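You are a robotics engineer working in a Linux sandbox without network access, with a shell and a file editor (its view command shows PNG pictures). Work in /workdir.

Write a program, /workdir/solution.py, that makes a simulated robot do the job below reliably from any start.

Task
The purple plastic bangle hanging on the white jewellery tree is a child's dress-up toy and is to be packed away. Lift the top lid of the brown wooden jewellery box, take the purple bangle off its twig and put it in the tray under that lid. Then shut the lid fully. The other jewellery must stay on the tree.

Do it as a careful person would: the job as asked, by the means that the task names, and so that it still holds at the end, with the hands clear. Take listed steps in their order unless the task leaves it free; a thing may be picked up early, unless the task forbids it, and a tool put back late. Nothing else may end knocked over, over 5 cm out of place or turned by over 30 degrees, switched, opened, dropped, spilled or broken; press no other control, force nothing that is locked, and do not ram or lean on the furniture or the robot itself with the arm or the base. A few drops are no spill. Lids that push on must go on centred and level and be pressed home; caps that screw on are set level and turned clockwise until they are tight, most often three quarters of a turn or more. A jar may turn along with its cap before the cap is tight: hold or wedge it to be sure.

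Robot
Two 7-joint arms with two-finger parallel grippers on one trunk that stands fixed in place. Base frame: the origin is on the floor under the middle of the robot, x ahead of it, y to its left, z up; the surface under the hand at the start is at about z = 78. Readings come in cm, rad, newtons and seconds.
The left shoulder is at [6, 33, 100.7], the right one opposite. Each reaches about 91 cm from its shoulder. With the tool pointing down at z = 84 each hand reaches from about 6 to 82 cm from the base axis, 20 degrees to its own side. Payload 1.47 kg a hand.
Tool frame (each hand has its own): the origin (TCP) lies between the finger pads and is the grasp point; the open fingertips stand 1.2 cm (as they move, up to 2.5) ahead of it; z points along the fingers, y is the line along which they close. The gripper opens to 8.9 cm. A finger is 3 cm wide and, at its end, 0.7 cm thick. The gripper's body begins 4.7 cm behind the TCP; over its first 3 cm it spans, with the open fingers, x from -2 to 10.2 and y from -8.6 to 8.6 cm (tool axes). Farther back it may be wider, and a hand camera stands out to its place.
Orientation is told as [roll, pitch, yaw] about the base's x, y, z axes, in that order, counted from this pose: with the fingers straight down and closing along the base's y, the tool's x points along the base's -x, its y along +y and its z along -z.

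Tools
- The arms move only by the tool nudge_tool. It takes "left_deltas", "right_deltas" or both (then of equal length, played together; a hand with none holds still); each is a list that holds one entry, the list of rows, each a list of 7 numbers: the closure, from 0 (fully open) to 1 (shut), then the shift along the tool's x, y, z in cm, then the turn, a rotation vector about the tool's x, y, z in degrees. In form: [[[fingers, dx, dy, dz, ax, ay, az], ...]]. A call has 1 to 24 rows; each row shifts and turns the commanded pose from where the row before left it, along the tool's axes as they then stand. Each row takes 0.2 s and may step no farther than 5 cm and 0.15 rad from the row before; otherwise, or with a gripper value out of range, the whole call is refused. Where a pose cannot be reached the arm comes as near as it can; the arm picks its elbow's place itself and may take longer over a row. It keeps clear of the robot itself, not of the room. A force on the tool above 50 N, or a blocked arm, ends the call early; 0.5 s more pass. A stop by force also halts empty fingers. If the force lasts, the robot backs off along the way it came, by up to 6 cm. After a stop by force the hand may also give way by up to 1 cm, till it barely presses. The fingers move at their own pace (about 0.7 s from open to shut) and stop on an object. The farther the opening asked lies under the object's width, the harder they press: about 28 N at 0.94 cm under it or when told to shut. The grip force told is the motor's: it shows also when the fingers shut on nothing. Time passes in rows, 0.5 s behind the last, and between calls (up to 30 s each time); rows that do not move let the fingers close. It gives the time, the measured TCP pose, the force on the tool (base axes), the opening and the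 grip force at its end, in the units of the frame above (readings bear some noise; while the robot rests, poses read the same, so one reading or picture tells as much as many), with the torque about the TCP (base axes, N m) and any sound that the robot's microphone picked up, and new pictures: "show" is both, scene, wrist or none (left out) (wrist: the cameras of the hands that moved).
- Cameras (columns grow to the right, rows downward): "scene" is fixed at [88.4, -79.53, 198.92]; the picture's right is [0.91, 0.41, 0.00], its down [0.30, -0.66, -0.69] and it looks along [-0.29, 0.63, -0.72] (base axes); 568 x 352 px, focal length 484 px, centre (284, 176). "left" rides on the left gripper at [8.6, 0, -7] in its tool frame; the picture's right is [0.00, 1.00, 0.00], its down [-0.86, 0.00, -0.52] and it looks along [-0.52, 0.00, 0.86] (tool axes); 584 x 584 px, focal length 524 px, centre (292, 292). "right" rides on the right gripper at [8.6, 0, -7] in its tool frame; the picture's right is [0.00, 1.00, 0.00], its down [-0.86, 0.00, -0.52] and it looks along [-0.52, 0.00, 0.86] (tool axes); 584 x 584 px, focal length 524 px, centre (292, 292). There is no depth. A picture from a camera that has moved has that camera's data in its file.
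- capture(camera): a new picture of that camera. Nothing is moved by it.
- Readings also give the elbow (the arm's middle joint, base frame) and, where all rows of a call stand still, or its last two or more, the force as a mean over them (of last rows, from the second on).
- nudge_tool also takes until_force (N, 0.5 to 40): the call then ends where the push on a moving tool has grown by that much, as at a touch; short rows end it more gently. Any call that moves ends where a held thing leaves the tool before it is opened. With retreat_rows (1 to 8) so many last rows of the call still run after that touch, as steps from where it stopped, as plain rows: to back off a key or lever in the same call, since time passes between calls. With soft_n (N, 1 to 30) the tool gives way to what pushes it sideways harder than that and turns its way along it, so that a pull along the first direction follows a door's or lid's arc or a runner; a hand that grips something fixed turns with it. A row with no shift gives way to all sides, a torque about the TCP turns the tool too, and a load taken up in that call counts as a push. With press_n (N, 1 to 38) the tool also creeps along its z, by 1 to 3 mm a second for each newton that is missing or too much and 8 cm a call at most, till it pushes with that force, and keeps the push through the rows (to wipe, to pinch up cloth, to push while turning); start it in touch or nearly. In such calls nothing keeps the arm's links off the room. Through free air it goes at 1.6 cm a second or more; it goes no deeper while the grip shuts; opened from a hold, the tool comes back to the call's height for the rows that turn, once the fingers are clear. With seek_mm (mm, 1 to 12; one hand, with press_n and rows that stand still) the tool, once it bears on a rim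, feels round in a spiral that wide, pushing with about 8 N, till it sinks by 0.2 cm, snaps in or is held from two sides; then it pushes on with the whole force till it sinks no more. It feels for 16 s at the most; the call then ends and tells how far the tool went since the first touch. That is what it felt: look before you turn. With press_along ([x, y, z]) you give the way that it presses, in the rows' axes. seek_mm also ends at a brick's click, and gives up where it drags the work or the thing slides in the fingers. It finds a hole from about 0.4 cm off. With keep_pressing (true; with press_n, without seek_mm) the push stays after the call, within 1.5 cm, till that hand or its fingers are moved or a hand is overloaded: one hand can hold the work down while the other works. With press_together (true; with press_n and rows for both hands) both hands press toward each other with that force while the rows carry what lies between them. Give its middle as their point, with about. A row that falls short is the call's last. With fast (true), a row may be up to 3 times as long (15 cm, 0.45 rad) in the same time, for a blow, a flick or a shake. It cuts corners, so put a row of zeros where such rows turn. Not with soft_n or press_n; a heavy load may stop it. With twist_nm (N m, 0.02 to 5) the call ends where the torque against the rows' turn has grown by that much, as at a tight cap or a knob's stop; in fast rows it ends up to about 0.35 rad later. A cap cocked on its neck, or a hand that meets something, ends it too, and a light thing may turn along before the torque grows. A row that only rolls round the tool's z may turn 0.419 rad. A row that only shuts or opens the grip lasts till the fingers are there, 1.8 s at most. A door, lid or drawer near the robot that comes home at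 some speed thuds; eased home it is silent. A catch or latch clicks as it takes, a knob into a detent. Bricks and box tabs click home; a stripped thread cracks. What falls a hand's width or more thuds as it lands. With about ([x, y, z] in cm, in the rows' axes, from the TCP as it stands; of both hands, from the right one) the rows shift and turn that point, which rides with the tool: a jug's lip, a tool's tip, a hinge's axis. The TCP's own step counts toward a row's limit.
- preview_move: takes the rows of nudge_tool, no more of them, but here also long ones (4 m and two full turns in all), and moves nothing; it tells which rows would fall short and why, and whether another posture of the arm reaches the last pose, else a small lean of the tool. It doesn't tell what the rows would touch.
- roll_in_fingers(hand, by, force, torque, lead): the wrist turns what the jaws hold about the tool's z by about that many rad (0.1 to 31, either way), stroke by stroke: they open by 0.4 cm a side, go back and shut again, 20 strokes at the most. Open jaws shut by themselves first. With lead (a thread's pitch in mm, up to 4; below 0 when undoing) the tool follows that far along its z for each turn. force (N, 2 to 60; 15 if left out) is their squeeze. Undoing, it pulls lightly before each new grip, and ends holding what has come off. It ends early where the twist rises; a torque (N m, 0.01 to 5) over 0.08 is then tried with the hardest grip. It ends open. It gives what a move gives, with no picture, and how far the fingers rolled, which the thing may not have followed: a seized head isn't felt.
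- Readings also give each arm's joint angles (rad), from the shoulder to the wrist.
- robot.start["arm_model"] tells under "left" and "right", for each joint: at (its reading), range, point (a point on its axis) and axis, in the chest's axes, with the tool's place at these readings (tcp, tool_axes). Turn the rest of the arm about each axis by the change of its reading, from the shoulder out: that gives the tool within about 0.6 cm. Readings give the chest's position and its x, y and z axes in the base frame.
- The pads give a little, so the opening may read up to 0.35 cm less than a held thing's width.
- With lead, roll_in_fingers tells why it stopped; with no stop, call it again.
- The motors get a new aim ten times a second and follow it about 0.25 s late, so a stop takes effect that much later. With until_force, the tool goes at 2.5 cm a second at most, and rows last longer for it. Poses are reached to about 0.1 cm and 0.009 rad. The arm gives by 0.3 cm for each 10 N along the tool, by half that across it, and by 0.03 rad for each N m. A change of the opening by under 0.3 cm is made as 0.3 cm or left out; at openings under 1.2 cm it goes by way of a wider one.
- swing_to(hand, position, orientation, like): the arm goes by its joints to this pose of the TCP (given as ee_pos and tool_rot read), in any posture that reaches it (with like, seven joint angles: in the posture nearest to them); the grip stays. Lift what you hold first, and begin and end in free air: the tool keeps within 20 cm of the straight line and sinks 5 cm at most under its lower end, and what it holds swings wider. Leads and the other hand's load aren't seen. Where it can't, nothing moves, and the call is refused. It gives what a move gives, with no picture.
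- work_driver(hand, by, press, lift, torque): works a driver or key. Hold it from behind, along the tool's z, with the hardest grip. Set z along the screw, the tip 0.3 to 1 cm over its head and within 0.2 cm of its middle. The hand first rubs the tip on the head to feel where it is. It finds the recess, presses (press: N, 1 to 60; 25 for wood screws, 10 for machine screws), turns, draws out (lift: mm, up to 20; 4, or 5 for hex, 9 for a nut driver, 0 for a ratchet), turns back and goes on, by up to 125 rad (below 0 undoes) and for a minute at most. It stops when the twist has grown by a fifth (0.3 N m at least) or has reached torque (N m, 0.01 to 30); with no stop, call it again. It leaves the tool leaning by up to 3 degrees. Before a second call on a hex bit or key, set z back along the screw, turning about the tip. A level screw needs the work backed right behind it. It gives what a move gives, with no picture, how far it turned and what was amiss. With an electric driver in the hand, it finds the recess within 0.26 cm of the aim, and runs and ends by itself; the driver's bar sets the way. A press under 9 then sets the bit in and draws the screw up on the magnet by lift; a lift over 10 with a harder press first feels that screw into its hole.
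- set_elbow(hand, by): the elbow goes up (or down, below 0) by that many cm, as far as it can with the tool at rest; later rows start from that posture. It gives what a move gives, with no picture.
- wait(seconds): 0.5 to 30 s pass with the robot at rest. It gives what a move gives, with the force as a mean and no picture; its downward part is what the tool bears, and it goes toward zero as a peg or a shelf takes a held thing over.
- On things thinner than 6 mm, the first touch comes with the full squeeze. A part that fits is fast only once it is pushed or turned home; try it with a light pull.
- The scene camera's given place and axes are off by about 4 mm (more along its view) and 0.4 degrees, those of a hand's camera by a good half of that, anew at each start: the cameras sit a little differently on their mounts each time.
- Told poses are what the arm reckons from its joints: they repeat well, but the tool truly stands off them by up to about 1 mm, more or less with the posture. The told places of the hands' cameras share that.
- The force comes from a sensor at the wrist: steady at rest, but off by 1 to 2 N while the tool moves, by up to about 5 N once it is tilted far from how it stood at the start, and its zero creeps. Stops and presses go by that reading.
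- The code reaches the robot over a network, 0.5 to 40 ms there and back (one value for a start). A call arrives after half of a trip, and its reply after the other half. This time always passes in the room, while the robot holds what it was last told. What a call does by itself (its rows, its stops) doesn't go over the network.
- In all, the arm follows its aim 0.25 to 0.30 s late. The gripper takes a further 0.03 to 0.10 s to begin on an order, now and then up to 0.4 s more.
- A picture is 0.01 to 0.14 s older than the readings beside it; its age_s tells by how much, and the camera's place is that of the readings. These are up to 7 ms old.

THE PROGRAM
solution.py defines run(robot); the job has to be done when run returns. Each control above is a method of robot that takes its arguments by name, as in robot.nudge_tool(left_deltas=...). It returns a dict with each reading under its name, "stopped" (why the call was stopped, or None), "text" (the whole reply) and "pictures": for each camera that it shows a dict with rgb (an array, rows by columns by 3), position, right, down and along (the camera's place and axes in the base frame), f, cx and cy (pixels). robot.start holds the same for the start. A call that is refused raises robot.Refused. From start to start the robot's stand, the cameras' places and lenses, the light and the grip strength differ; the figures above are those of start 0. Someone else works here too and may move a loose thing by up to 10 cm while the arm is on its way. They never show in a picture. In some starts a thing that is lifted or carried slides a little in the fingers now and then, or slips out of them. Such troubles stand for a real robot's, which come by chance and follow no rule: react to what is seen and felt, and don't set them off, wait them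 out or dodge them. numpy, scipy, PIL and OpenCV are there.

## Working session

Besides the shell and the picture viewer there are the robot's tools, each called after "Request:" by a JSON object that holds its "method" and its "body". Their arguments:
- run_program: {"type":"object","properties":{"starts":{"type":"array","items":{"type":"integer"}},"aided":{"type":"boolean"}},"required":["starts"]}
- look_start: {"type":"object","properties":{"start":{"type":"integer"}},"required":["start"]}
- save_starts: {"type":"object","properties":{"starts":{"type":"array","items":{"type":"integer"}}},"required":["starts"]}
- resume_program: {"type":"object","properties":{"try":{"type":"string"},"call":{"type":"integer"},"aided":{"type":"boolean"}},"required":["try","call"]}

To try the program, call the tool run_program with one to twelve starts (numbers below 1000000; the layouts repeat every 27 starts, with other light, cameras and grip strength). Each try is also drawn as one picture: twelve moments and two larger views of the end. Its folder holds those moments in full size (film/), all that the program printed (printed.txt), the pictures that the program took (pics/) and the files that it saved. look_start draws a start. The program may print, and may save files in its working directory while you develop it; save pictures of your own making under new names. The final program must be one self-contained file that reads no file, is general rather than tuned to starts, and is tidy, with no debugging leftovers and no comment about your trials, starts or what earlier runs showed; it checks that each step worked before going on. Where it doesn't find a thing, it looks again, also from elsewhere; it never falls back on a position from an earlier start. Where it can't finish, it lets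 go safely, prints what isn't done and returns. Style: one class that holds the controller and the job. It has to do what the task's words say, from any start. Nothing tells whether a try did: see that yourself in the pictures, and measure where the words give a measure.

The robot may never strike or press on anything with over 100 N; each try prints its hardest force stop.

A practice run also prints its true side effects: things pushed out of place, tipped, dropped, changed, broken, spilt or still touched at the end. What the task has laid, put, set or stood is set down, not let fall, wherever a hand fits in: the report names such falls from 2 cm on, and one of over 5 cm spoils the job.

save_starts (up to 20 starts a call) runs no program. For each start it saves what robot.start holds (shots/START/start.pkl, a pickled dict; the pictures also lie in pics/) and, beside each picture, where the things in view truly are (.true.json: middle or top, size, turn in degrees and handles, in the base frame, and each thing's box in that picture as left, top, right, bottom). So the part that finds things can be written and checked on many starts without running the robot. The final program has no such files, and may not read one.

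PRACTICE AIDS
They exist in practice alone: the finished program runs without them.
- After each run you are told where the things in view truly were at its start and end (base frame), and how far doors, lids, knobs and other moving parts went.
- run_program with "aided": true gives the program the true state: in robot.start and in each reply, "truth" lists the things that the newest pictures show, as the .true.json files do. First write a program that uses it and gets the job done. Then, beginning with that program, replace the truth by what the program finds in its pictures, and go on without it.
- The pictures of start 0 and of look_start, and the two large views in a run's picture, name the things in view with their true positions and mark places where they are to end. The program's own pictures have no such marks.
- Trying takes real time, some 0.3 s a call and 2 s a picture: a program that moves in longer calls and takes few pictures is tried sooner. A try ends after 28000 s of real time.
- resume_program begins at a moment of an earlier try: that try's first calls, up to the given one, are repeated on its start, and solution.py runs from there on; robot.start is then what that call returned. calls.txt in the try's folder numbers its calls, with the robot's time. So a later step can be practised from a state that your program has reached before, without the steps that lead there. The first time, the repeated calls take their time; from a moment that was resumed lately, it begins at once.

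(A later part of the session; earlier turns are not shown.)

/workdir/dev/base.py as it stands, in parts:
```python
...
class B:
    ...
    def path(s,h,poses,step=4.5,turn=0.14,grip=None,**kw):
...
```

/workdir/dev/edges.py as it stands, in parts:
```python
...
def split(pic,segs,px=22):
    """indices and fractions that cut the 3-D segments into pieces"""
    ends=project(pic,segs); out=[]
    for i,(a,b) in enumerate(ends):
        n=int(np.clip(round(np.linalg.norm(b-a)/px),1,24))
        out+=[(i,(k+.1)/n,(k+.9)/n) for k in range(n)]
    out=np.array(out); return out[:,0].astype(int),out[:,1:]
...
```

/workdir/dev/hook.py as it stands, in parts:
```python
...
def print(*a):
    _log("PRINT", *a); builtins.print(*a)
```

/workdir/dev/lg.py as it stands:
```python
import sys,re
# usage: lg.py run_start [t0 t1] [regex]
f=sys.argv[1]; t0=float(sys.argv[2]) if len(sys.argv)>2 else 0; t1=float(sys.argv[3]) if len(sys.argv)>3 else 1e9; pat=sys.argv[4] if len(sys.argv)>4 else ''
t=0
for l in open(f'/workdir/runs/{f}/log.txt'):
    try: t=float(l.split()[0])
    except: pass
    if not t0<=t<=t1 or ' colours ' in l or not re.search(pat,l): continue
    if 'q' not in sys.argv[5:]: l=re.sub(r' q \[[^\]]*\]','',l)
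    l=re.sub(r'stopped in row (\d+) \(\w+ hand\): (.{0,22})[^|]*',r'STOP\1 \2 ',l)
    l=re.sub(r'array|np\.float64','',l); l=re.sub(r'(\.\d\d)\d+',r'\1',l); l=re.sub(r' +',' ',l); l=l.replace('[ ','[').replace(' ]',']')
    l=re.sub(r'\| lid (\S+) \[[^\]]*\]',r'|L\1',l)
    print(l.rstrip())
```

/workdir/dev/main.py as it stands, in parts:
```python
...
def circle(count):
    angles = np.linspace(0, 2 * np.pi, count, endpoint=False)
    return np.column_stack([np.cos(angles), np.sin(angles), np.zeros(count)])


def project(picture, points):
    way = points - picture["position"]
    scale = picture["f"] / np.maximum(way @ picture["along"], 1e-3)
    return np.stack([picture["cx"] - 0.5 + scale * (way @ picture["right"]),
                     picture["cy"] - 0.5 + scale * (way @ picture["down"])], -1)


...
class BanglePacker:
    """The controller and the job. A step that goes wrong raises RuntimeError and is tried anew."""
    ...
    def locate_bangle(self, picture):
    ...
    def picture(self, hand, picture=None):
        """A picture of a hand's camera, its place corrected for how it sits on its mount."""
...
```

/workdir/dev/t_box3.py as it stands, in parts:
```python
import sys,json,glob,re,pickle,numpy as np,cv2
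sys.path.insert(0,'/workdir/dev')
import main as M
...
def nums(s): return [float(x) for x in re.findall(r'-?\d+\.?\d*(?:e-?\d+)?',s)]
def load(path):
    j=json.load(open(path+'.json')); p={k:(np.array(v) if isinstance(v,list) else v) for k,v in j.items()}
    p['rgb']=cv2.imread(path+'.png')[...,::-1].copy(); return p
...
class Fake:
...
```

Request:
{"method": "run_program", "body": {"starts": [4,1,2,3,5], "aided": true}}

```text
start 4: the program ran to its end; ended at 140 s after 72 calls; force stops 0; side effects: jewellery box was pushed out of place; picture: runs/017_start4/film.png
truly, at the start (base frame, cm): jewellery box lid middle [49.0, -14.0, 90.9], turned to -0.0 degrees (shut 0.0, open 98.0); purple bangle middle [87.4, 11.7, 109.0], turned -113.0 degrees; top tray of the jewellery box top [49.0, -14.0, 87.4], turned -90.0 degrees; upper drawer of the jewellery box middle [47.0, -14.0, 84.1], slid to 0.0 (shut 0.0, open 10.0)
truly, at the end (base frame, cm): jewellery box lid middle [58.5, -14.1, 90.9], turned to -0.0 degrees (shut 0.0, open 98.0); purple bangle middle [57.8, -10.0, 88.0], turned 88.0 degrees; top tray of the jewellery box top [58.6, -14.1, 87.4], turned -91.0 degrees; upper drawer of the jewellery box middle [56.6, -14.1, 84.1], slid to 0.0 (shut 0.0, open 10.0); jewellery box middle [58.6, -14.1, 84.2], turned -91.0 degrees; lower drawer of the jewellery box middle [56.6, -14.1, 79.9], slid to 0.0 (shut 0.0, open 10.0); twig offcut middle [61.5, 24.4, 78.2], turned -82.0 degrees; twig offcut middle [65.9, 33.6, 78.2], turned -60.0 degrees; short chain middle [86.0, -15.6, 108.2]; heart pendant chain middle [85.3, -15.6, 102.5]; dotted bracelet middle [87.2, -16.2, 111.5], its own corners [[87.7, -14.3, 113.7], [87.9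, -14.0, 112.2], [89.0, -14.7, 112.2], [88.8, -15.0, 113.7]], 32% lying open; bracelet clasp middle [88.3, -14.5, 113.0], turned -125.0 degrees; pencil middle [65.0, 10.0, 78.4], turned -82.0 degrees; twig offcut middle [70.8, 27.4, 78.4], turned -140.0 degrees
truly, parts that move: jewellery box lid turns from 0 (shut) to 98 (open) degrees: -0 at the start, -0 to 98 on the way, -0 at the end; upper drawer of the jewellery box slides from 0 (shut) to 100 (open) mm: 0 at the start, 0 to 0 on the way, 0 at the end; lower drawer of the jewellery box slides from 0 (shut) to 100 (open) mm: 0 at the start, 0 to 0 on the way, 0 at the end
Done: the bangle lies in the tray and the lid is shut.

start 1: the program ran to its end; ended at 154 s after 76 calls; force stops 0; side effects: none; picture: runs/017_start1/film.png
truly, at the start (base frame, cm): jewellery box lid middle [49.0, -14.0, 90.9], turned to -0.0 degrees (shut 0.0, open 98.0); purple bangle middle [87.4, 11.7, 109.0], turned -113.0 degrees; top tray of the jewellery box top [49.0, -14.0, 87.4], turned -90.0 degrees
truly, at the end (base frame, cm): jewellery box lid middle [49.0, -13.4, 90.9], turned to -0.0 degrees (shut 0.0, open 98.0); purple bangle middle [48.2, -13.4, 88.0], turned -42.0 degrees; top tray of the jewellery box top [49.1, -13.4, 87.4], turned -90.0 degrees; upper drawer of the jewellery box middle [47.1, -13.4, 84.1], slid to 0.0 (shut 0.0, open 10.0); jewellery box middle [49.1, -13.4, 84.2], turned -90.0 degrees; lower drawer of the jewellery box middle [47.1, -13.4, 79.9], slid to 0.0 (shut 0.0, open 10.0); twig offcut middle [61.5, 24.4, 78.2], turned -82.0 degrees; twig offcut middle [65.9, 33.6, 78.2], turned -60.0 degrees; pencil middle [65.0, 10.0, 78.4], turned -82.0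 degrees; twig offcut middle [70.8, 27.4, 78.4], turned -140.0 degrees
truly, parts that move: jewellery box lid turns from 0 (shut) to 98 (open) degrees: -0 at the start, -0 to 98 on the way, -0 at the end; upper drawer of the jewellery box slides from 0 (shut) to 100 (open) mm: 0 at the start, 0 to 0 on the way, 0 at the end; lower drawer of the jewellery box slides from 0 (shut) to 100 (open) mm: 0 at the start, 0 to 0 on the way, 0 at the end
Trying to put the bangle in the tray: INJECTED drop
Done: the bangle lies in the tray and the lid is shut.

start 2: the program ran to its end; ended at 147 s after 76 calls; force stops 0; side effects: none; picture: runs/017_start2/film.png
truly, at the start (base frame, cm): jewellery box lid middle [44.0, -14.0, 90.9], turned to -0.0 degrees (shut 0.0, open 98.0); purple bangle middle [82.4, 11.7, 109.0], turned -113.0 degrees; top tray of the jewellery box top [44.0, -14.0, 87.4], turned -90.0 degrees; upper drawer of the jewellery box middle [42.0, -14.0, 84.1], slid to 0.0 (shut 0.0, open 10.0); jewellery box middle [44.0, -14.0, 84.2], turned -90.0 degrees
truly, at the end (base frame, cm): jewellery box lid middle [43.8, -13.9, 90.9], turned to -0.0 degrees (shut 0.0, open 98.0); purple bangle middle [43.1, -14.0, 88.0], turned -139.0 degrees; top tray of the jewellery box top [43.9, -13.9, 87.4], turned -90.0 degrees; upper drawer of the jewellery box middle [41.9, -13.9, 84.1], slid to 0.0 (shut 0.0, open 10.0); jewellery box middle [43.9, -13.9, 84.2], turned -90.0 degrees; lower drawer of the jewellery box middle [41.9, -13.9, 79.9], slid to 0.0 (shut 0.0, open 10.0); twig offcut middle [56.5, 24.4, 78.2], turned -82.0 degrees; twig offcut middle [60.9, 33.6, 78.2], turned -60.0 degrees; twig offcut middle [65.8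, 27.4, 78.4], turned -140.0 degrees; pencil middle [60.0, 10.0, 78.4], turned -82.0 degrees
truly, parts that move: jewellery box lid turns from 0 (shut) to 98 (open) degrees: -0 at the start, -0 to 98 on the way, -0 at the end; upper drawer of the jewellery box slides from 0 (shut) to 100 (open) mm: 0 at the start, 0 to 0 on the way, 0 at the end; lower drawer of the jewellery box slides from 0 (shut) to 100 (open) mm: 0 at the start, 0 to 0 on the way, 0 at the end
Trying to put the bangle in the tray: INJECTED drop
Done: the bangle lies in the tray and the lid is shut.

start 3: the program ran to its end; ended at 196 s after 125 calls; force stops 0; side effects: the machine was left at fault (fault jewellery tree); picture: runs/017_start3/film.png
truly, at the start (base frame, cm): jewellery box lid middle [44.0, -9.0, 90.9], turned to -0.0 degrees (shut 0.0, open 98.0); purple bangle middle [82.4, 16.7, 109.0], turned -113.0 degrees; top tray of the jewellery box top [44.0, -9.0, 87.4], turned -90.0 degrees; upper drawer of the jewellery box middle [42.0, -9.0, 84.1], slid to 0.0 (shut 0.0, open 10.0); jewellery box middle [44.0, -9.0, 84.2], turned -90.0 degrees
truly, at the end (base frame, cm): jewellery box lid middle [53.1, -9.0, 98.0], turned to 98.0 degrees (shut 0.0, open 98.0); purple bangle middle [42.7, 14.3, 78.6], turned -93.0 degrees; top tray of the jewellery box top [44.0, -9.0, 87.4], turned -90.0 degrees; twig offcut middle [56.5, 29.4, 78.2], turned -82.0 degrees; twig offcut middle [60.9, 38.6, 78.2], turned -60.0 degrees; pencil middle [60.0, 15.0, 78.4], turned -82.0 degrees; twig offcut middle [65.8, 32.4, 78.4], turned -140.0 degrees; upper drawer of the jewellery box middle [42.0, -9.0, 84.1], slid to 0.0 (shut 0.0, open 10.0); jewellery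 box middle [44.0, -9.0, 84.2], turned -90.0 degrees
truly, parts that move: jewellery box lid turns from 0 (shut) to 98 (open) degrees: -0 at the start, -0 to 98 on the way, 98 at the end; upper drawer of the jewellery box slides from 0 (shut) to 100 (open) mm: 0 at the start, 0 to 0 on the way, 0 at the end; lower drawer of the jewellery box slides from 0 (shut) to 100 (open) mm: 0 at the start, 0 to 0 on the way, 0 at the end
Trying to put the bangle in the tray: INJECTED drop
Trying to put the bangle in the tray: the purple bangle is not to be seen
Trying to put the bangle in the tray: the purple bangle is not to be seen
Trying to put the bangle in the tray: the purple bangle is not to be seen
Trying to put the bangle in the tray: the purple bangle is not to be seen
Not done: put the bangle in the tray; shut the lid.

start 5: the program ran to its end; ended at 79 s after 39 calls; force stops 0; side effects: none; picture: runs/017_start5/film.png
truly, at the start (base frame, cm): jewellery box lid middle [44.0, -14.0, 90.9], turned to -0.0 degrees (shut 0.0, open 98.0); purple bangle middle [82.4, 11.7, 109.0], turned -113.0 degrees; top tray of the jewellery box top [44.0, -14.0, 87.4], turned -90.0 degrees; upper drawer of the jewellery box middle [42.0, -14.0, 84.1], slid to 0.0 (shut 0.0, open 10.0); jewellery box middle [44.0, -14.0, 84.2], turned -90.0 degrees
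truly, at the end (base frame, cm): jewellery box lid middle [53.1, -14.0, 98.0], turned to 98.0 degrees (shut 0.0, open 98.0); purple bangle middle [41.9, 26.8, 78.6], turned 120.0 degrees; top tray of the jewellery box top [44.0, -14.0, 87.4], turned -90.0 degrees; twig offcut middle [56.5, 24.4, 78.2], turned -82.0 degrees; twig offcut middle [60.9, 33.6, 78.2], turned -60.0 degrees; twig offcut middle [65.8, 27.4, 78.4], turned -140.0 degrees; pencil middle [60.0, 10.0, 78.4], turned -82.0 degrees; upper drawer of the jewellery box middle [42.0, -14.1, 84.1], slid to 0.0 (shut 0.0, open 10.0); jewellery box middle [44.0, -14.0, 84.2], turned -90.0 degrees
truly, parts that move: jewellery box lid turns from 0 (shut) to 98 (open) degrees: -0 at the start, -0 to 98 on the way, 98 at the end; upper drawer of the jewellery box slides from 0 (shut) to 100 (open) mm: 0 at the start, 0 to 0 on the way, 0 at the end; lower drawer of the jewellery box slides from 0 (shut) to 100 (open) mm: 0 at the start, 0 to 0 on the way, 0 at the end
Trying to put the bangle in the tray: INJECTED
Trying to put the bangle in the tray: INJECTED
Trying to put the bangle in the tray: INJECTED
Trying to put the bangle in the tray: INJECTED
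Trying to put the bangle in the tray: INJECTED
Not done: put the bangle in the tray; shut the lid.
```

```bash
cd /workdir; python3 dev/lg.py 017_start3 62 125 'left|ring' q | cut -c1-210 | head -50; ls runs/017_start3/pics | grep png | tr '\n' ' '
```

```text
65.1 move left [42.99 -0.02 98.98 -180. 0.] err [-0.76 22.99 4.56 11.95 6.88] F [0.0, 0.0, -0.3] gap 7.16 q [0.34 -0.26 -0.09 2.09 0.03 1.41 -2.68] |L98.0 B [42. 23. 102.6] 82 [0.1 0.07 0.96]
67.6 move left [42.99 -0.02 98.98 -180. 0.] err [0.02 -0.12 -0.07 -0.23 0.06] F [0.3, -0.1, -0.4] gap 7.16 q [0.55 0.08 0.19 1.88 -0.02 1.19 -2.4] |L98.0 B [43. -0.1 97.9] 89 [0.01 0.03 1.01]
68.8 grip left 8.88 gap 8.83 F [0.1, 0.0, -0.6] |L98.0 B [42.7 14.3 78.6] 90 [0.34 14.22 20.41]
72.8 move left [42. 27. 112. -110. 0.] err [-0.05 0.16 -0.1 0.42 0.52] F [-0.1, 0.2, -0.4] gap 8.83 q [0.22 -0.37 -0.05 1.97 -0.01 1.54 -1.74] |L98.0 B [42.7 14.3 78.6] 90 [11.56 -5.02 33.41]
73.8 grip left 8.88 gap 8.83 F [0.0, 0.0, -0.2] |L98.0 B [42.7 14.3 78.6] 90 [11.62 -5.08 33.35]
73.8 ring None 0.0
77.2 move left [40. 24. 114. -20. 35.] err [-0.02 0.04 -0.02 0.25 0.01] F [0.0, 0.0, -1.3] gap 8.83 q [-0.08 -0.92 0.18 2.48 0.36 0.99 -0.38] |L98.0 B [42.7 14.3 78.6] 90 [-15.51 8.19 32.35]
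77.2 ring None 0.0
78.9 move left [50. 24. 114. -20. 62.] err [0.03 -0.05 0.01 -0.15 -0.01] F [-0.4, -0.1, -2.0] gap 8.83 q [0.26 -0.69 0. 2.66 0.69 0.12 -0.72] |L98.0 B [42.7 14.3 78.6] 90 [-32.89 11.73 13.46]
78.9 ring None 0.0
80.7 move left [50. 28. 112. -20. 92.] err [0.05 -0.09 0. -0.32 0.11] F [-0.1, -0.6, -3.0] gap 8.83 q [1.36 -1.08 -1.11 2.94 0.15 -0.9 -1.02] |L98.0 B [42.7 14.3 78.6] 90 [-33.28 15.35 -3.39]
80.7 ring None 0.0
83.2 move left [40. 4. 116. -25. 38.] err [0.1 0.07 0.09 0.28 -0.18] F [0.5, -0.5, -1.6] gap 8.83 q [-0.32 -0.86 0.74 2.22 0.67 0.97 -0.22] |L98.0 B [42.7 14.3 78.6] 90 [-24.51 -10.32 28.46]
83.2 ring None 0.0
85.0 move left [48. 8. 117. -30. 66.] err [-0.04 -0.05 0.02 -0.23 0.46] F [0.0, -0.4, -2.4] gap 8.83 q [0.07 -0.6 0.54 2.46 1.25 0.12 -0.98] |L98.0 B [42.7 14.3 78.6] 90 [-38.3 -3.02 8.24]
85.0 ring None 0.0
87.7 move left [42. 44. 114. 20. 50.] err [-0.16 0.01 0.09 0.24 -0.04] F [0.0, 0.1, -1.4] gap 8.83 q [-0.76 -1.04 0.37 2.66 0.61 0.66 -0.39] |L98.0 B [42.7 14.3 78.6] 90 [-33.13 28.4 15.46]
87.7 ring None 0.0
90.9 move left [34. 34. 114. -60. 15.] err [0. -0.04 0.04 -0.17 0.18] F [-0.1, 0.1, -0.8] gap 8.83 q [-0.27 -0.71 0. 2.19 0.26 1.6 -1.3] |L98.0 B [42.7 14.3 78.6] 90 [11.35 2.03 39.82]
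90.9 ring None 0.0
94.8 move left [48. 34. 112. 15. 92.] err [0.07 0.08 0.11 -0.02 0.5] F [-0.2, -0.4, -2.9] gap 8.83 q [-0.92 -1.28 1.06 2.71 2.92 0.3 -1.94] |L98.0 B [42.7 14.3 78.6] 90 [-32.96 17.85 -11.75]
94.8 ring None 0.0
97.3 move left [48. 20. 116. -45. 92.] err [0.02 -0.02 -0.01 0.17 -0.02] F [0.6, -0.9, -3.2] gap 8.83 q [-0.71 -0.83 0.53 2.73 2.12 1.31 -1.96] |L98.0 B [42.7 14.3 78.6] 90 [-37.4 7.64 -1.06]
97.3 ring None 0.0
99.1 move left [50. 28. 118. -20. 110.] err [-0.01 0.02 -0.02 -0.11 -0.13] F [0.3, -0.9, -3.6] gap 8.83 q [-0.72 -0.87 0.64 2.83 2.76 1.16 -2.28] |L98.0 B [42.7 14.3 78.6] 90 [-36.35 15.27 -15.4]
99.1 ring None 0.0
104.1 move left [42. 27. 112. -110. 0.] err [0.06 0. 0.02 0.02 -0.11] F [0.0, -0.1, -0.5] gap 8.83 q [-0.82 -0.53 0.7 1.95 0.34 1.61 -2.09] |L98.0 B [42.7 14.3 78.6] 90 [11.78 -4.88 33.41]
105.1 grip left 8.88 gap 8.83 F [0.2, -0.1, -0.3] |L98.0 B [42.7 14.3 78.6] 90 [11.77 -4.87 33.41]
105.1 ring None 0.0
108.5 move left [40. 24. 114. -20. 35.] err [0.02 0.02 0.05 -0.13 -0.22] F [0.0, -0.2, -1.2] gap 8.83 q [-0.97 -1.21 0.53 2.4 1. 1.5 -0.9] |L98.0 B [42.7 14.3 78.6] 90 [-15.42 8.12 32.48]
108.5 ring None 0.0
110.0 move left [50. 24. 114. -20. 62.] err [-0.04 -0.03 0. -0.12 -0.01] F [-0.2, -0.7, -1.8] gap 8.83 q [-0.99 -1.16 0.75 2.56 1.65 1.05 -1.22] |L98.0 B [42.7 14.3 78.6] 90 [-32.87 11.66 13.53]
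110.0 ring None 0.0
111.7 move left [50. 28. 112. -20. 92.] err [-0.01 0.02 0.04 0.2 0.39] F [0.3, -0.8, -3.1] gap 8.83 q [-0.98 -1.13 0.87 2.86 2.53 1.13 -1.87] |L98.0 B [42.7 14.3 78.6] 90 [-33.29 15.44 -3.6]
111.7 ring None 0.0
113.9 move left [40. 4. 116. -25. 38.] err [0.03 0.01 0.07 0.28 -0.41] F [0.0, -0.1, -1.4] gap 8.83 q [-0.73 -1.19 0.79 2.17 1.08 1.32 -0.48] |L98.0 B [42.7 14.3 78.6] 90 [-24.33 -10.55 28.53]
113.9 ring None 0.0
115.6 move left [48. 8. 117. -30. 66.] err [-0.01 -0.09 0.01 -0.03 0.29] F [0.0, -0.6, -2.4] gap 8.83 q [-0.73 -1.16 0.88 2.43 1.72 0.86 -1.06] |L98.0 B [42.7 14.3 78.6] 90 [-38.29 -2.96 8.32]
115.6 ring None 0.0
118.4 move left [42. 44. 114. 20. 50.] err [0.07 0.07 0.09 -0.31 -0.04] F [-0.1, 0.0, -1.6] gap 8.83 q [-1.14 -1.19 0.55 2.61 1.01 0.92 -0.68] |L98.0 B [42.7 14.3 78.6] 90 [-33.24 28.24 15.61]
118.4 ring None 0.0
121.6 move left [34. 34. 114. -60. 15.] err [0.07 -0.06 -0.03 -0.11 -0.1] F [0.3, 0.0, -0.5] gap 8.83 q [-0.75 -0.75 0.28 2.17 0.45 1.71 -1.54] |L98.0 B [42.7 14.3 78.6] 90 [11.52 2.24 39.67]
121.6 ring None 0.0
000_left.png 000_right.png 000_scene.png 005_right.png 007_right.png 021_right.png 025_left.png 028_left.png 030_left.png 045_right.png 047_left.png 050_left.png 052_left.png 054_left.png 057_left.png 059_left.png 062_left.png 064_left.png 067_left.png 069_left.png 073_right.png 075_left.png 078_left.png 080_left.png 082_left.png 084_left.png 087_left.png 089_left.png 092_left.png 094_left.png 096_left.png 100_right.png 102_left.png 104_left.png 107_left.png 109_left.png 111_left.png 113_left.png 116_left.png 118_left.png 120_left.png 122_left.png 126_right.png 128_left.png 130_left.png 132_left.png 135_left.png 137_left.png 139_left.png 141_left.png 144_left.png 146_left.png 148_left.png 
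```

View /workdir/runs/017_start3/film.png

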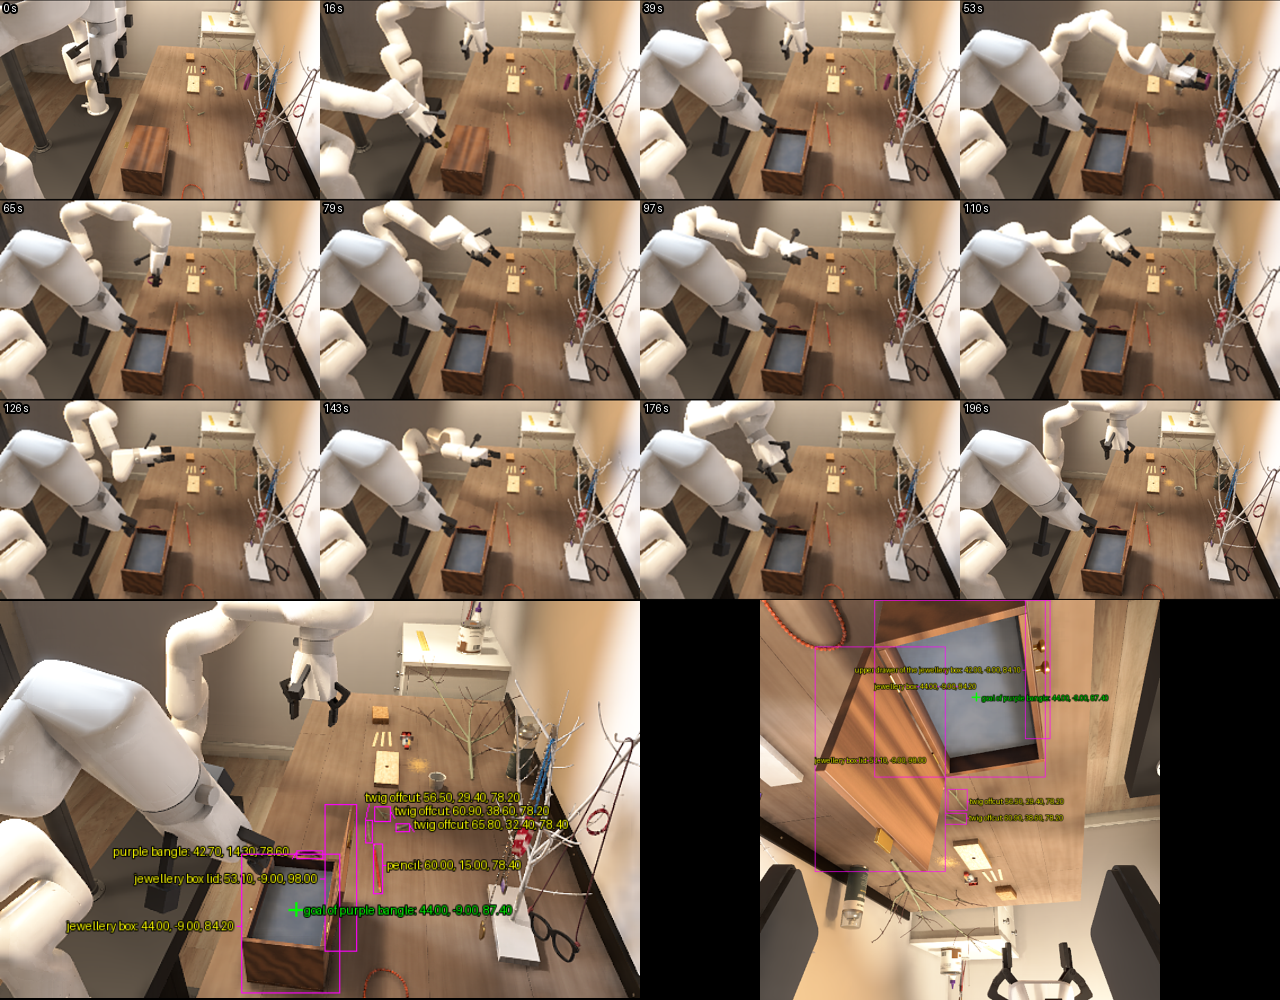

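```bash
cd /workdir; cat > /tmp/h.py <<'E'
import sys; sys.path.insert(0,'/workdir/dev')
from t_box3 import *
p=load('/workdir/runs/017_start3/pics/047_left'); b=M.BanglePacker(Fake()); b.note=lambda *a: print(*a)
f=b.fit_ring
def g(*a):
    r=f(*a); print(a[1].sum(),r); return r
b.fit_ring=g
b.locate_bangle(p); print(M.project(p,np.array([42.7,14.3,78.6])))
colour=cv2.GaussianBlur(p["rgb"].astype(np.float32),(0,0),1.0)
purple=(np.minimum(colour[...,0],colour[...,2])-colour[...,1])/(colour.max(2)+25)
print(purple[240:350,330:440].max())
cv2.imwrite('/tmp/v.png',np.hstack([p['rgb'][...,::-1],np.repeat(np.uint8(np.clip(128+purple*1000,0,255))[...,None],3,2)]))
E
python3 /tmp/h.py
```

```text
ring None 0.0
[385.07 294.84]
0.06736861
```

View /tmp/v.png

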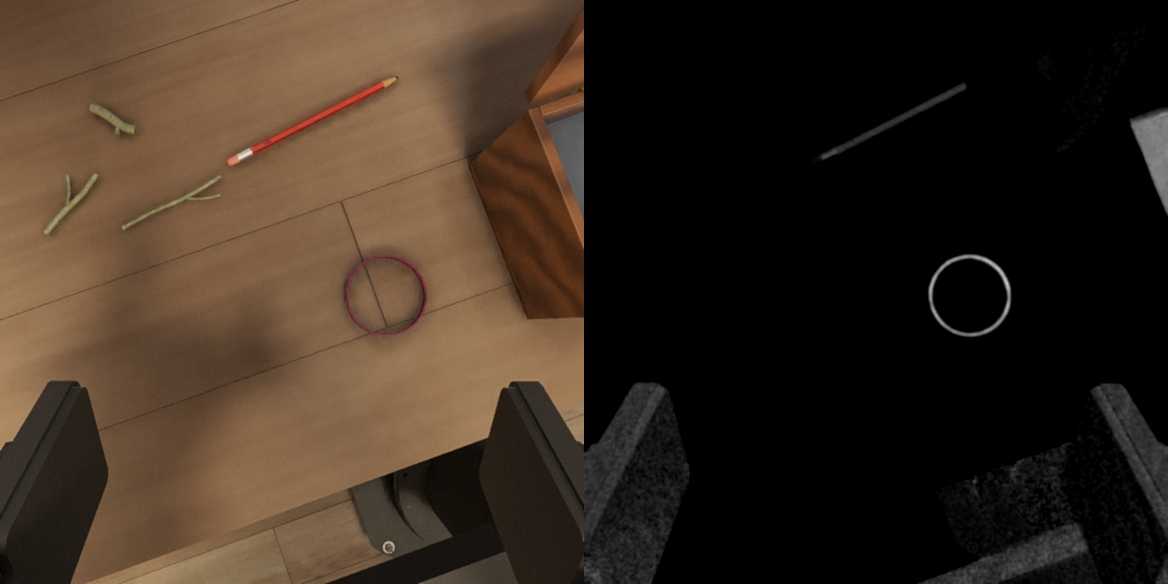

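```bash
cd /workdir; head -5 runs/017_start3/calls.txt; cat > dev/t_ring3.py <<'E'
import sys,time; sys.path.insert(0,'/workdir/dev')
from t_box3 import *
from multiprocessing import Pool
cv2.setNumThreads(1)
def items(pats):
    for pat in pats:
      for d in sorted(glob.glob('/workdir/runs/'+pat)):
        try: L=open(d+'/log.txt').read().split('\n')
        except OSError: continue
        ring=[(float(l.split()[0])) for l in L if ' ring ' in l and 'PRINT' not in l]
        B=[(float(l.split()[0]),np.array(nums(l.split(' B ')[1])[:3])) for l in L if ' B [' in l]
        mounts=[np.array(nums(l.split('mount')[1])[:3]) for l in L if ' mount ' in l]
        calls={int(nums(l)[0]):nums(l)[1] for l in open(d+'/calls.txt') if len(nums(l))>1}
        for f in sorted(glob.glob(d+'/pics/*.png')):
            n,hand=f.split('/')[-1][:-4].split('_')
            if hand=='scene': continue
            t=calls.get(int(n),0)
            c=min(B,key=lambda b:abs(b[0]-t))[1]
            yield f[:-4],hand,mounts[hand=='left'],c
def one(a):
    f,hand,mount,c=a; r=Fake(); r.p=load(f); b=M.BanglePacker(r); b.reading={hand+'_finger_gap':8.88}; b.mount[hand]=mount
    p=b.picture(hand); out=[]; px=M.project(p,c); inview=(px>20).all() and (px<564).all() and (c-p['position'])@p['along']>3
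    for power in POW:
        q=dict(p); med=np.median(p['rgb'].reshape(-1,3),0)+15; q['rgb']=p['rgb']*(med[1]/med)**power
        m=[]; b.note=lambda *a: m.append(a[2]); s=b.locate_bangle(q)
        out.append((np.nan if s is None else np.linalg.norm(s[0]-c)/np.linalg.norm(c-p['position'])*30, m[-1]))
    return f[14:],inview,np.linalg.norm(c-p['position']),np.array(out)
POW=eval(sys.argv[1])
if __name__=='__main__':
    I=list(items(sys.argv[2:]))
    with Pool(2) as P: R=P.map(one,I)
    pickle.dump(R,open('/tmp/ring3.pkl','wb'))
    E=np.array([r[3][:,0] for r in R]); V=np.array([r[1] for r in R])
    print(len(R),'in view',V.sum(),'good',(E<1.5).sum(0),'rough',((E>=1.5)&(E<5)).sum(0),'false',(E>=5).sum(0),'median err',np.nanmedian(E[np.isfinite(E).all(1)],0))
    for r in R:
        e=r[3][:,0]
        if (e>=5).any() or len(set(np.isnan(e)))>1: print(r[0],r[1],round(r[2]),r[3].ravel())
E
OMP_NUM_THREADS=1 OPENBLAS_NUM_THREADS=1 timeout 570 python3 dev/t_ring3.py '(0,0.3,0.5)' '017_*' '016_start7' '011_*' '013_start[57]' '012_*'
```

```text
1 4.0 s nudge_tool
2 9.3 s nudge_tool
3 10.6 s nudge_tool
4 10.6 s capture
5 13.0 s nudge_tool
472 in view 192 good [79 85 81] rough [0 0 0] false [156 163 166] median err [21.35 21.02 21.29]
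017_start1/pics/028_left True 11 [36.85  1.   36.81  1.   36.74  1.  ]
017_start1/pics/030_left False 39 [24.25  0.99 24.25  0.99 24.25  0.99]
017_start1/pics/048_left True 30 [36.05  0.44 36.89  0.93 36.68  0.96]
017_start1/pics/050_left False 45 [31.01  1.   31.02  1.   31.06  0.98]
017_start1/pics/062_left False 27 [29.91  0.7  29.89  0.71 29.88  0.73]
017_start1/pics/078_right True 74 [20.75  1.   20.76  1.   20.77  1.  ]
017_start1/pics/081_right False 41 [37.35  0.97 37.35  1.   37.37  1.  ]
017_start2/pics/028_left True 12 [34.96  1.   34.88  1.   34.85  1.  ]
017_start2/pics/031_left False 46 [30.75  0.97 30.75  0.99 30.75  1.  ]
017_start2/pics/047_left True 30 [19.54  0.51 20.45  1.   20.46  1.  ]
017_start2/pics/050_left False 25 [31.82  1.   31.82  0.99 31.84  0.99]
017_start2/pics/052_left False 26 [25.47  1.   25.61  0.97 25.47  0.99]
017_start2/pics/063_left False 28 [29.27  0.76 29.26  0.79 29.26  0.77]
017_start2/pics/077_right True 74 [20.77  1.   20.79  1.   20.8   0.99]
017_start2/pics/079_right True 75 [20.72  1.   20.74  1.   20.76  0.99]
017_start2/pics/082_right False 42 [37.14  1.   37.2   1.   37.18  1.  ]
017_start3/pics/028_left True 11 [39.99  1.   39.9   1.   39.87  1.  ]
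017_start3/pics/030_left False 39 [33.64  0.97 33.62  0.98 33.61  0.98]
017_start3/pics/047_left True 47 [ nan 0.   0.42 0.53 0.34 1.  ]
017_start3/pics/052_left False 45 [  nan  0.   57.47  0.72 54.42  0.79]
017_start3/pics/054_left True 50 [ nan 0.   0.5  0.92 0.43 0.97]
017_start3/pics/067_left False 47 [  nan  0.     nan  0.   42.79  0.55]
017_start3/pics/075_left True 47 [ nan 0.   0.25 0.47 0.32 0.97]
017_start3/pics/080_left False 45 [  nan  0.   58.18  0.64 56.39  0.82]
017_start3/pics/082_left True 50 [ nan 0.   0.36 0.78 0.28 0.96]
017_start3/pics/094_left False 47 [  nan  0.     nan  0.   42.57  0.54]
017_start3/pics/102_left True 47 [ nan 0.   0.24 0.6  0.27 1.  ]
017_start3/pics/107_left False 45 [  nan  0.   48.36  0.75 47.6   0.83]
017_start3/pics/109_left True 50 [ nan 0.   0.51 0.99 0.48 1.  ]
017_start3/pics/120_left False 47 [  nan  0.     nan  0.   42.43  0.56]
017_start3/pics/128_left False 43 [  nan  0.   34.58  0.42 34.88  1.  ]
017_start3/pics/132_left True 43 [  nan  0.   34.04  0.75 23.12  0.85]
017_start3/pics/135_left False 46 [  nan  0.   32.2   0.51 32.43  0.97]
017_start4/pics/042_left True 33 [29.28  0.86 29.34  0.8  29.31  0.76]
017_start4/pics/045_left False 24 [40.71  1.   40.71  1.   40.7   1.  ]
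017_start4/pics/048_left False 43 [29.32  1.   29.32  1.   29.32  0.99]
017_start4/pics/057_right True 50 [19.87  0.64 20.72  0.67 20.86  0.68]
017_start4/pics/058_left False 25 [27.87  0.87 27.87  0.9  27.87  0.88]
017_start4/pics/074_right True 69 [18.29  0.98 18.27  0.99 18.29  0.98]
017_start4/pics/077_right False 37 [34.84  1.   34.86  1.   34.89  1.  ]
017_start5/pics/028_left True 11 [37.68  1.   37.65  1.   37.69  1.  ]
017_start5/pics/031_left False 41 [35.07  0.99 35.11  1.   35.09  1.  ]
017_start5/pics/039_left True 41 [23.61  0.73 23.72  0.82 23.71  0.84]
016_start7/pics/051_left False 30 [41.06  0.86 41.27  0.82 41.3   0.71]
016_start7/pics/054_left False 29 [43.17  1.   43.18  1.   43.16  1.  ]
016_start7/pics/056_left False 47 [31.27  0.99 31.25  1.   31.27  0.99]
016_start7/pics/066_right True 47 [20.3   0.67 19.67  0.66 20.48  0.68]
016_start7/pics/067_left False 28 [29.15  0.86 29.14  0.88 29.14  0.9 ]
016_start7/pics/082_right True 74 [20.6   1.   20.61  1.   20.62  1.  ]
016_start7/pics/085_right False 41 [37.03  1.   37.04  1.   37.01  1.  ]
011_start1/pics/028_left True 11 [37.19  1.   37.21  1.   37.11  1.  ]
011_start1/pics/031_left False 39 [25.63  1.   25.63  0.99 25.63  0.96]
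011_start1/pics/051_left True 30 [31.32  0.43 33.95  0.99 33.78  1.  ]
011_start1/pics/053_left False 38 [35.4   1.   35.39  1.   35.39  1.  ]
011_start1/pics/056_left False 40 [31.41  0.99 31.43  1.   31.41  1.  ]
011_start1/pics/066_right True 47 [25.54  0.56 19.66  0.53 20.4   0.56]
011_start1/pics/067_left False 27 [29.36  0.79 29.35  0.8  29.36  0.82]
011_start1/pics/080_right True 74 [20.68  1.   20.71  1.   20.71  1.  ]
011_start1/pics/081_right True 74 [20.67  1.   20.7   1.   20.71  1.  ]
011_start1/pics/083_right True 74 [20.66  0.99 20.67  1.   20.69  1.  ]
011_start1/pics/086_right False 36 [42.11  0.97 42.09  0.97 42.11  0.97]
011_start2/pics/029_left True 12 [34.79  1.   34.66  1.   34.64  1.  ]
011_start2/pics/031_left False 39 [23.95  1.   23.94  0.99 23.94  1.  ]
011_start2/pics/049_left False 31 [  nan  0.38 36.02  0.96 35.96  0.99]
011_start2/pics/051_left False 30 [37.88  0.9  37.65  0.94 79.6   1.  ]
011_start2/pics/054_left False 42 [31.43  0.99 31.42  1.   31.42  1.  ]
011_start2/pics/065_left False 28 [29.36  0.72 29.37  0.77 29.35  0.77]
011_start2/pics/079_right True 75 [20.76  1.   20.78  1.   20.79  1.  ]
011_start2/pics/080_right True 75 [20.76  1.   20.78  1.   20.79  1.  ]
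011_start2/pics/082_right True 75 [20.76  1.   20.78  1.   20.78  1.  ]
011_start2/pics/085_right False 37 [41.85  1.   41.93  1.   41.88  1.  ]
011_start24/pics/028_left True 12 [35.37  1.   35.29  1.   35.3   1.  ]
011_start24/pics/030_left False 33 [37.58  0.99 37.57  0.99 37.57  0.99]
011_start24/pics/040_right True 47 [22.1   0.62 20.91  0.6  21.29  0.59]
011_start24/pics/041_left False 28 [29.27  0.87 29.26  0.86 29.26  0.88]
011_start24/pics/059_right False 37 [41.82  1.   41.75  1.   41.85  1.  ]
011_start3/pics/028_left True 12 [33.97  1.   33.63  1.   33.82  1.  ]
011_start3/pics/030_left True 49 [21.48  0.98 21.49  0.98 21.52  0.98]
011_start3/pics/066_left False 39 [26.72  0.81 26.93  0.89 27.07  0.97]
011_start3/pics/074_left False 39 [26.67  0.79 27.51  0.88 27.01  0.97]
011_start4/pics/029_left False 28 [43.05  1.   43.06  1.   43.07  1.  ]
011_start4/pics/032_left False 47 [31.95  0.99 31.95  1.   31.95  0.99]
011_start4/pics/048_left False 47 [20.32  1.   20.28  1.   20.29  1.  ]
011_start4/pics/051_left False 18 [44.97  0.96 44.94  0.96 44.96  0.97]
011_start4/pics/061_right True 47 [19.12  0.7  18.63  0.68 14.81  0.59]
011_start4/pics/062_left False 28 [29.14  0.91 29.13  0.95 29.13  0.97]
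011_start4/pics/074_right True 75 [20.61  0.99 20.62  0.99 20.61  0.99]
011_start4/pics/075_right True 75 [20.61  0.99 20.62  0.99 20.61  1.  ]
011_start4/pics/078_right True 75 [20.64  0.99 20.65  0.99 20.65  0.99]
011_start4/pics/080_right False 37 [41.87  1.   41.82  1.   41.86  1.  ]
011_start5/pics/028_left True 11 [36.1   1.   36.14  1.   36.21  1.  ]
011_start5/pics/030_left False 37 [33.95  0.98 33.94  0.98 33.95  0.98]
011_start5/pics/045_right True 63 [8.77 0.85 8.77 0.94 8.7  0.93]
011_start5/pics/047_left False 21 [26.76  0.99 26.77  0.99 26.78  1.  ]
011_start5/pics/050_left False 19 [15.98  0.91 15.93  0.96 15.89  1.  ]
011_start5/pics/060_right True 47 [20.79  0.45 20.47  0.54 17.68  0.51]
011_start5/pics/061_left False 27 [29.96  0.79 29.96  0.79 29.98  0.78]
011_start5/pics/075_right True 74 [20.99  1.   21.02  1.   21.03  0.98]
011_start5/pics/077_right True 74 [20.96  1.   20.98  1.   20.99  0.98]
011_start5/pics/079_right False 37 [42.44  1.   42.45  1.   42.54  1.  ]
013_start5/pics/038_left True 45 [0.13 0.83 0.14 0.82  nan 0.14]
013_start5/pics/064_left False 30 [42.41  0.84 42.45  0.83   nan  0.22]
013_start5/pics/067_left False 46 [32.09  1.   32.1   1.   32.09  1.  ]
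013_start5/pics/069_left False 50 [30.61  0.98 30.61  0.96 30.61  0.96]
013_start5/pics/079_right True 47 [21.35  0.63 19.97  0.61 22.14  0.64]
013_start5/pics/080_left False 27 [29.53  0.86 29.53  0.87 29.53  0.89]
013_start5/pics/092_right True 74 [20.81  1.   20.85  1.   20.85  1.  ]
013_start5/pics/093_right True 74 [20.81  1.   20.84  1.   20.85  0.99]
013_start5/pics/095_right True 74 [20.81  1.   20.83  1.   20.82  0.99]
013_start5/pics/097_right False 37 [42.04  1.   42.03  1.   42.09  1.  ]
013_start7/pics/025_left True 50 [0.24 0.85 0.2  0.78  nan 0.31]
013_start7/pics/028_left True 12 [34.24  1.   34.1   1.   34.09  1.  ]
013_start7/pics/030_left False 33 [42.95  0.99 42.94  0.99 42.97  0.98]
013_start7/pics/039_left True 41 [23.19  0.53 23.23  0.55 23.3   0.65]
012_start27/pics/029_left False 29 [42.79  1.   42.79  1.   42.79  1.  ]
012_start27/pics/031_left False 34 [36.94  0.97 36.93  0.98 36.93  0.98]
012_start27/pics/041_right True 47 [18.5   0.63 18.05  0.62 19.5   0.64]
012_start27/pics/042_left False 27 [29.63  0.88 29.62  0.87 29.62  0.93]
012_start27/pics/060_right False 36 [42.51  1.   42.59  1.   42.57  1.  ]
012_start28/pics/029_left False 29 [42.94  1.   42.96  1.   42.97  1.  ]
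012_start28/pics/031_left False 33 [37.22  0.97 37.24  1.   37.26  0.98]
012_start28/pics/041_right True 47 [16.91  0.55 17.35  0.55 17.53  0.57]
012_start28/pics/042_left False 28 [29.52  0.81 29.52  0.85 29.52  0.89]
012_start28/pics/060_right False 37 [41.87  1.   41.91  1.   41.86  1.  ]
012_start29/pics/028_left True 12 [35.33  1.   35.43  1.   35.44  1.  ]
012_start29/pics/031_left False 33 [37.17  0.99 37.17  1.   37.2   0.98]
012_start29/pics/041_right True 47 [20.97  0.66 20.58  0.64 19.71  0.61]
012_start29/pics/042_left False 28 [29.16  0.91 29.17  0.93 29.16  0.93]
012_start29/pics/060_right False 36 [41.96  1.   41.96  1.   42.06  1.  ]
012_start30/pics/028_left True 11 [36.34  1.   36.38  1.   36.42  1.  ]
012_start30/pics/030_left False 33 [37.41  0.99 37.4   1.   37.43  1.  ]
012_start30/pics/040_right True 47 [21.23  0.64 22.39  0.67 22.31  0.67]
012_start30/pics/041_left False 28 [29.36  0.87 29.36  0.91 29.36  0.92]
012_start30/pics/060_right False 37 [41.73  1.   41.73  1.   41.79  1.  ]
012_start31/pics/025_left True 50 [ 0.21  0.81  0.15  0.73 16.41  0.48]
012_start31/pics/028_left True 12 [34.76  1.   34.81  1.   34.79  1.  ]
012_start31/pics/030_left False 33 [37.29  0.98 37.29  0.98 37.28  0.98]
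012_start31/pics/040_right True 48 [19.2   0.67 19.6   0.67 20.29  0.69]
012_start31/pics/041_left False 28 [29.15  0.87 29.16  0.91 29.16  0.89]
012_start31/pics/060_right False 37 [41.63  1.   41.66  1.   41.67  1.  ]
012_start32/pics/028_left True 11 [36.45  1.   36.34  1.   36.38  1.  ]
012_start32/pics/031_left False 33 [37.39  0.99 37.4   0.99 37.41  0.98]
012_start32/pics/041_right True 47 [18.85  0.62 20.63  0.65 19.32  0.62]
012_start32/pics/042_left False 28 [29.34  0.78 29.35  0.81 29.35  0.83]
012_start32/pics/061_right False 37 [41.97  1.   42.06  1.   42.09  1.  ]
012_start33/pics/028_left True 12 [35.55  1.   35.41  1.   35.59  1.  ]
012_start33/pics/030_left False 33 [37.33  0.99 37.29  1.   37.29  0.99]
012_start33/pics/040_right True 47 [19.75  0.55 18.19  0.54 19.82  0.6 ]
012_start33/pics/041_left False 27 [29.8   0.72 29.8   0.79 29.8   0.8 ]
012_start33/pics/059_right False 37 [41.54  1.   41.55  1.   41.6   1.  ]
012_start34/pics/028_left True 11 [36.64  1.   36.57  1.   36.56  1.  ]
012_start34/pics/031_left False 34 [37.06  0.99 37.08  0.99 37.11  0.98]
012_start34/pics/040_right True 47 [20.2   0.66 22.16  0.66 19.05  0.64]
012_start34/pics/041_left False 28 [29.39  0.77 29.39  0.81 29.39  0.81]
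012_start34/pics/060_right False 37 [41.62  0.99 41.54  1.   41.62  1.  ]
012_start35/pics/028_left True 12 [36.05  1.   36.1   1.   36.05  1.  ]
012_start35/pics/030_left False 34 [37.26  0.98 37.26  0.98 37.26  0.98]
012_start35/pics/040_right True 47 [16.81  0.55 20.29  0.63 19.91  0.64]
012_start35/pics/041_left False 28 [29.17  0.92 29.18  0.92 29.18  0.91]
012_start35/pics/059_right False 37 [42.12  1.   42.12  1.   42.19  1.  ]
012_start36/pics/028_left True 11 [36.    1.   35.99  1.   36.03  1.  ]
012_start36/pics/030_left False 34 [37.25  0.98 37.25  0.98 37.24  0.98]
012_start36/pics/040_right True 48 [16.93  0.56 15.57  0.52 14.69  0.53]
012_start36/pics/041_left False 28 [29.55  0.81 29.57  0.89 29.57  0.91]
012_start36/pics/060_right False 37 [41.81  1.   41.84  1.   41.84  1.  ]
012_start37/pics/028_left True 11 [35.89  1.   35.88  1.   35.88  1.  ]
012_start37/pics/031_left False 33 [37.36  0.99 37.35  1.   37.34  1.  ]
012_start37/pics/041_right True 48 [17.45  0.59 16.9   0.56 16.83  0.59]
012_start37/pics/042_left False 27 [29.55  0.8  29.54  0.84 29.54  0.85]
012_start37/pics/060_right False 37 [41.57  0.99 41.68  0.98 41.65  0.98]
012_start38/pics/025_left True 45 [0.1  0.87 0.1  0.8   nan 0.11]
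012_start38/pics/028_left True 11 [36.88  1.   36.94  1.   36.89  1.  ]
012_start38/pics/030_left False 34 [36.92  0.99 36.92  0.99 36.92  0.99]
012_start38/pics/040_right True 47 [18.55  0.65 19.61  0.66 19.96  0.66]
012_start38/pics/041_left False 27 [29.68  0.86 29.66  0.87 29.66  0.89]
012_start38/pics/059_right False 37 [41.81  1.   41.8   1.   41.77  1.  ]
```

```bash
cd /workdir; cat > /tmp/h.py <<'E'
import sys; sys.path.insert(0,'/workdir/dev')
from t_box3 import *
ims=[]
for n in ('052','025'):
    p=load(f'/workdir/runs/017_start3/pics/{n}_left'); b=M.BanglePacker(Fake()); b.note=lambda *a: print(*a)
    q=dict(p); med=np.median(p['rgb'].reshape(-1,3),0)+15; q['rgb']=p['rgb']*(med[1]/med)**0.3
    s=b.locate_bangle(q); im=p['rgb'][...,::-1].copy(); c=M.project(p,s[0]); cv2.circle(im,(int(c[0]),int(c[1])),4,(0,255,0),-1); ims.append(im)
cv2.imwrite('/tmp/v.png',np.hstack(ims))
E
python3 /tmp/h.py
```

```text
ring (array([127.84,   6.67,  91.67]), array([-0.18, -0.98, -0.08])) 0.7222222089767456
ring (array([ 82.6 ,  16.52, 108.91]), array([ 0.92, -0.39,  0.04])) 0.9519444247086842
```

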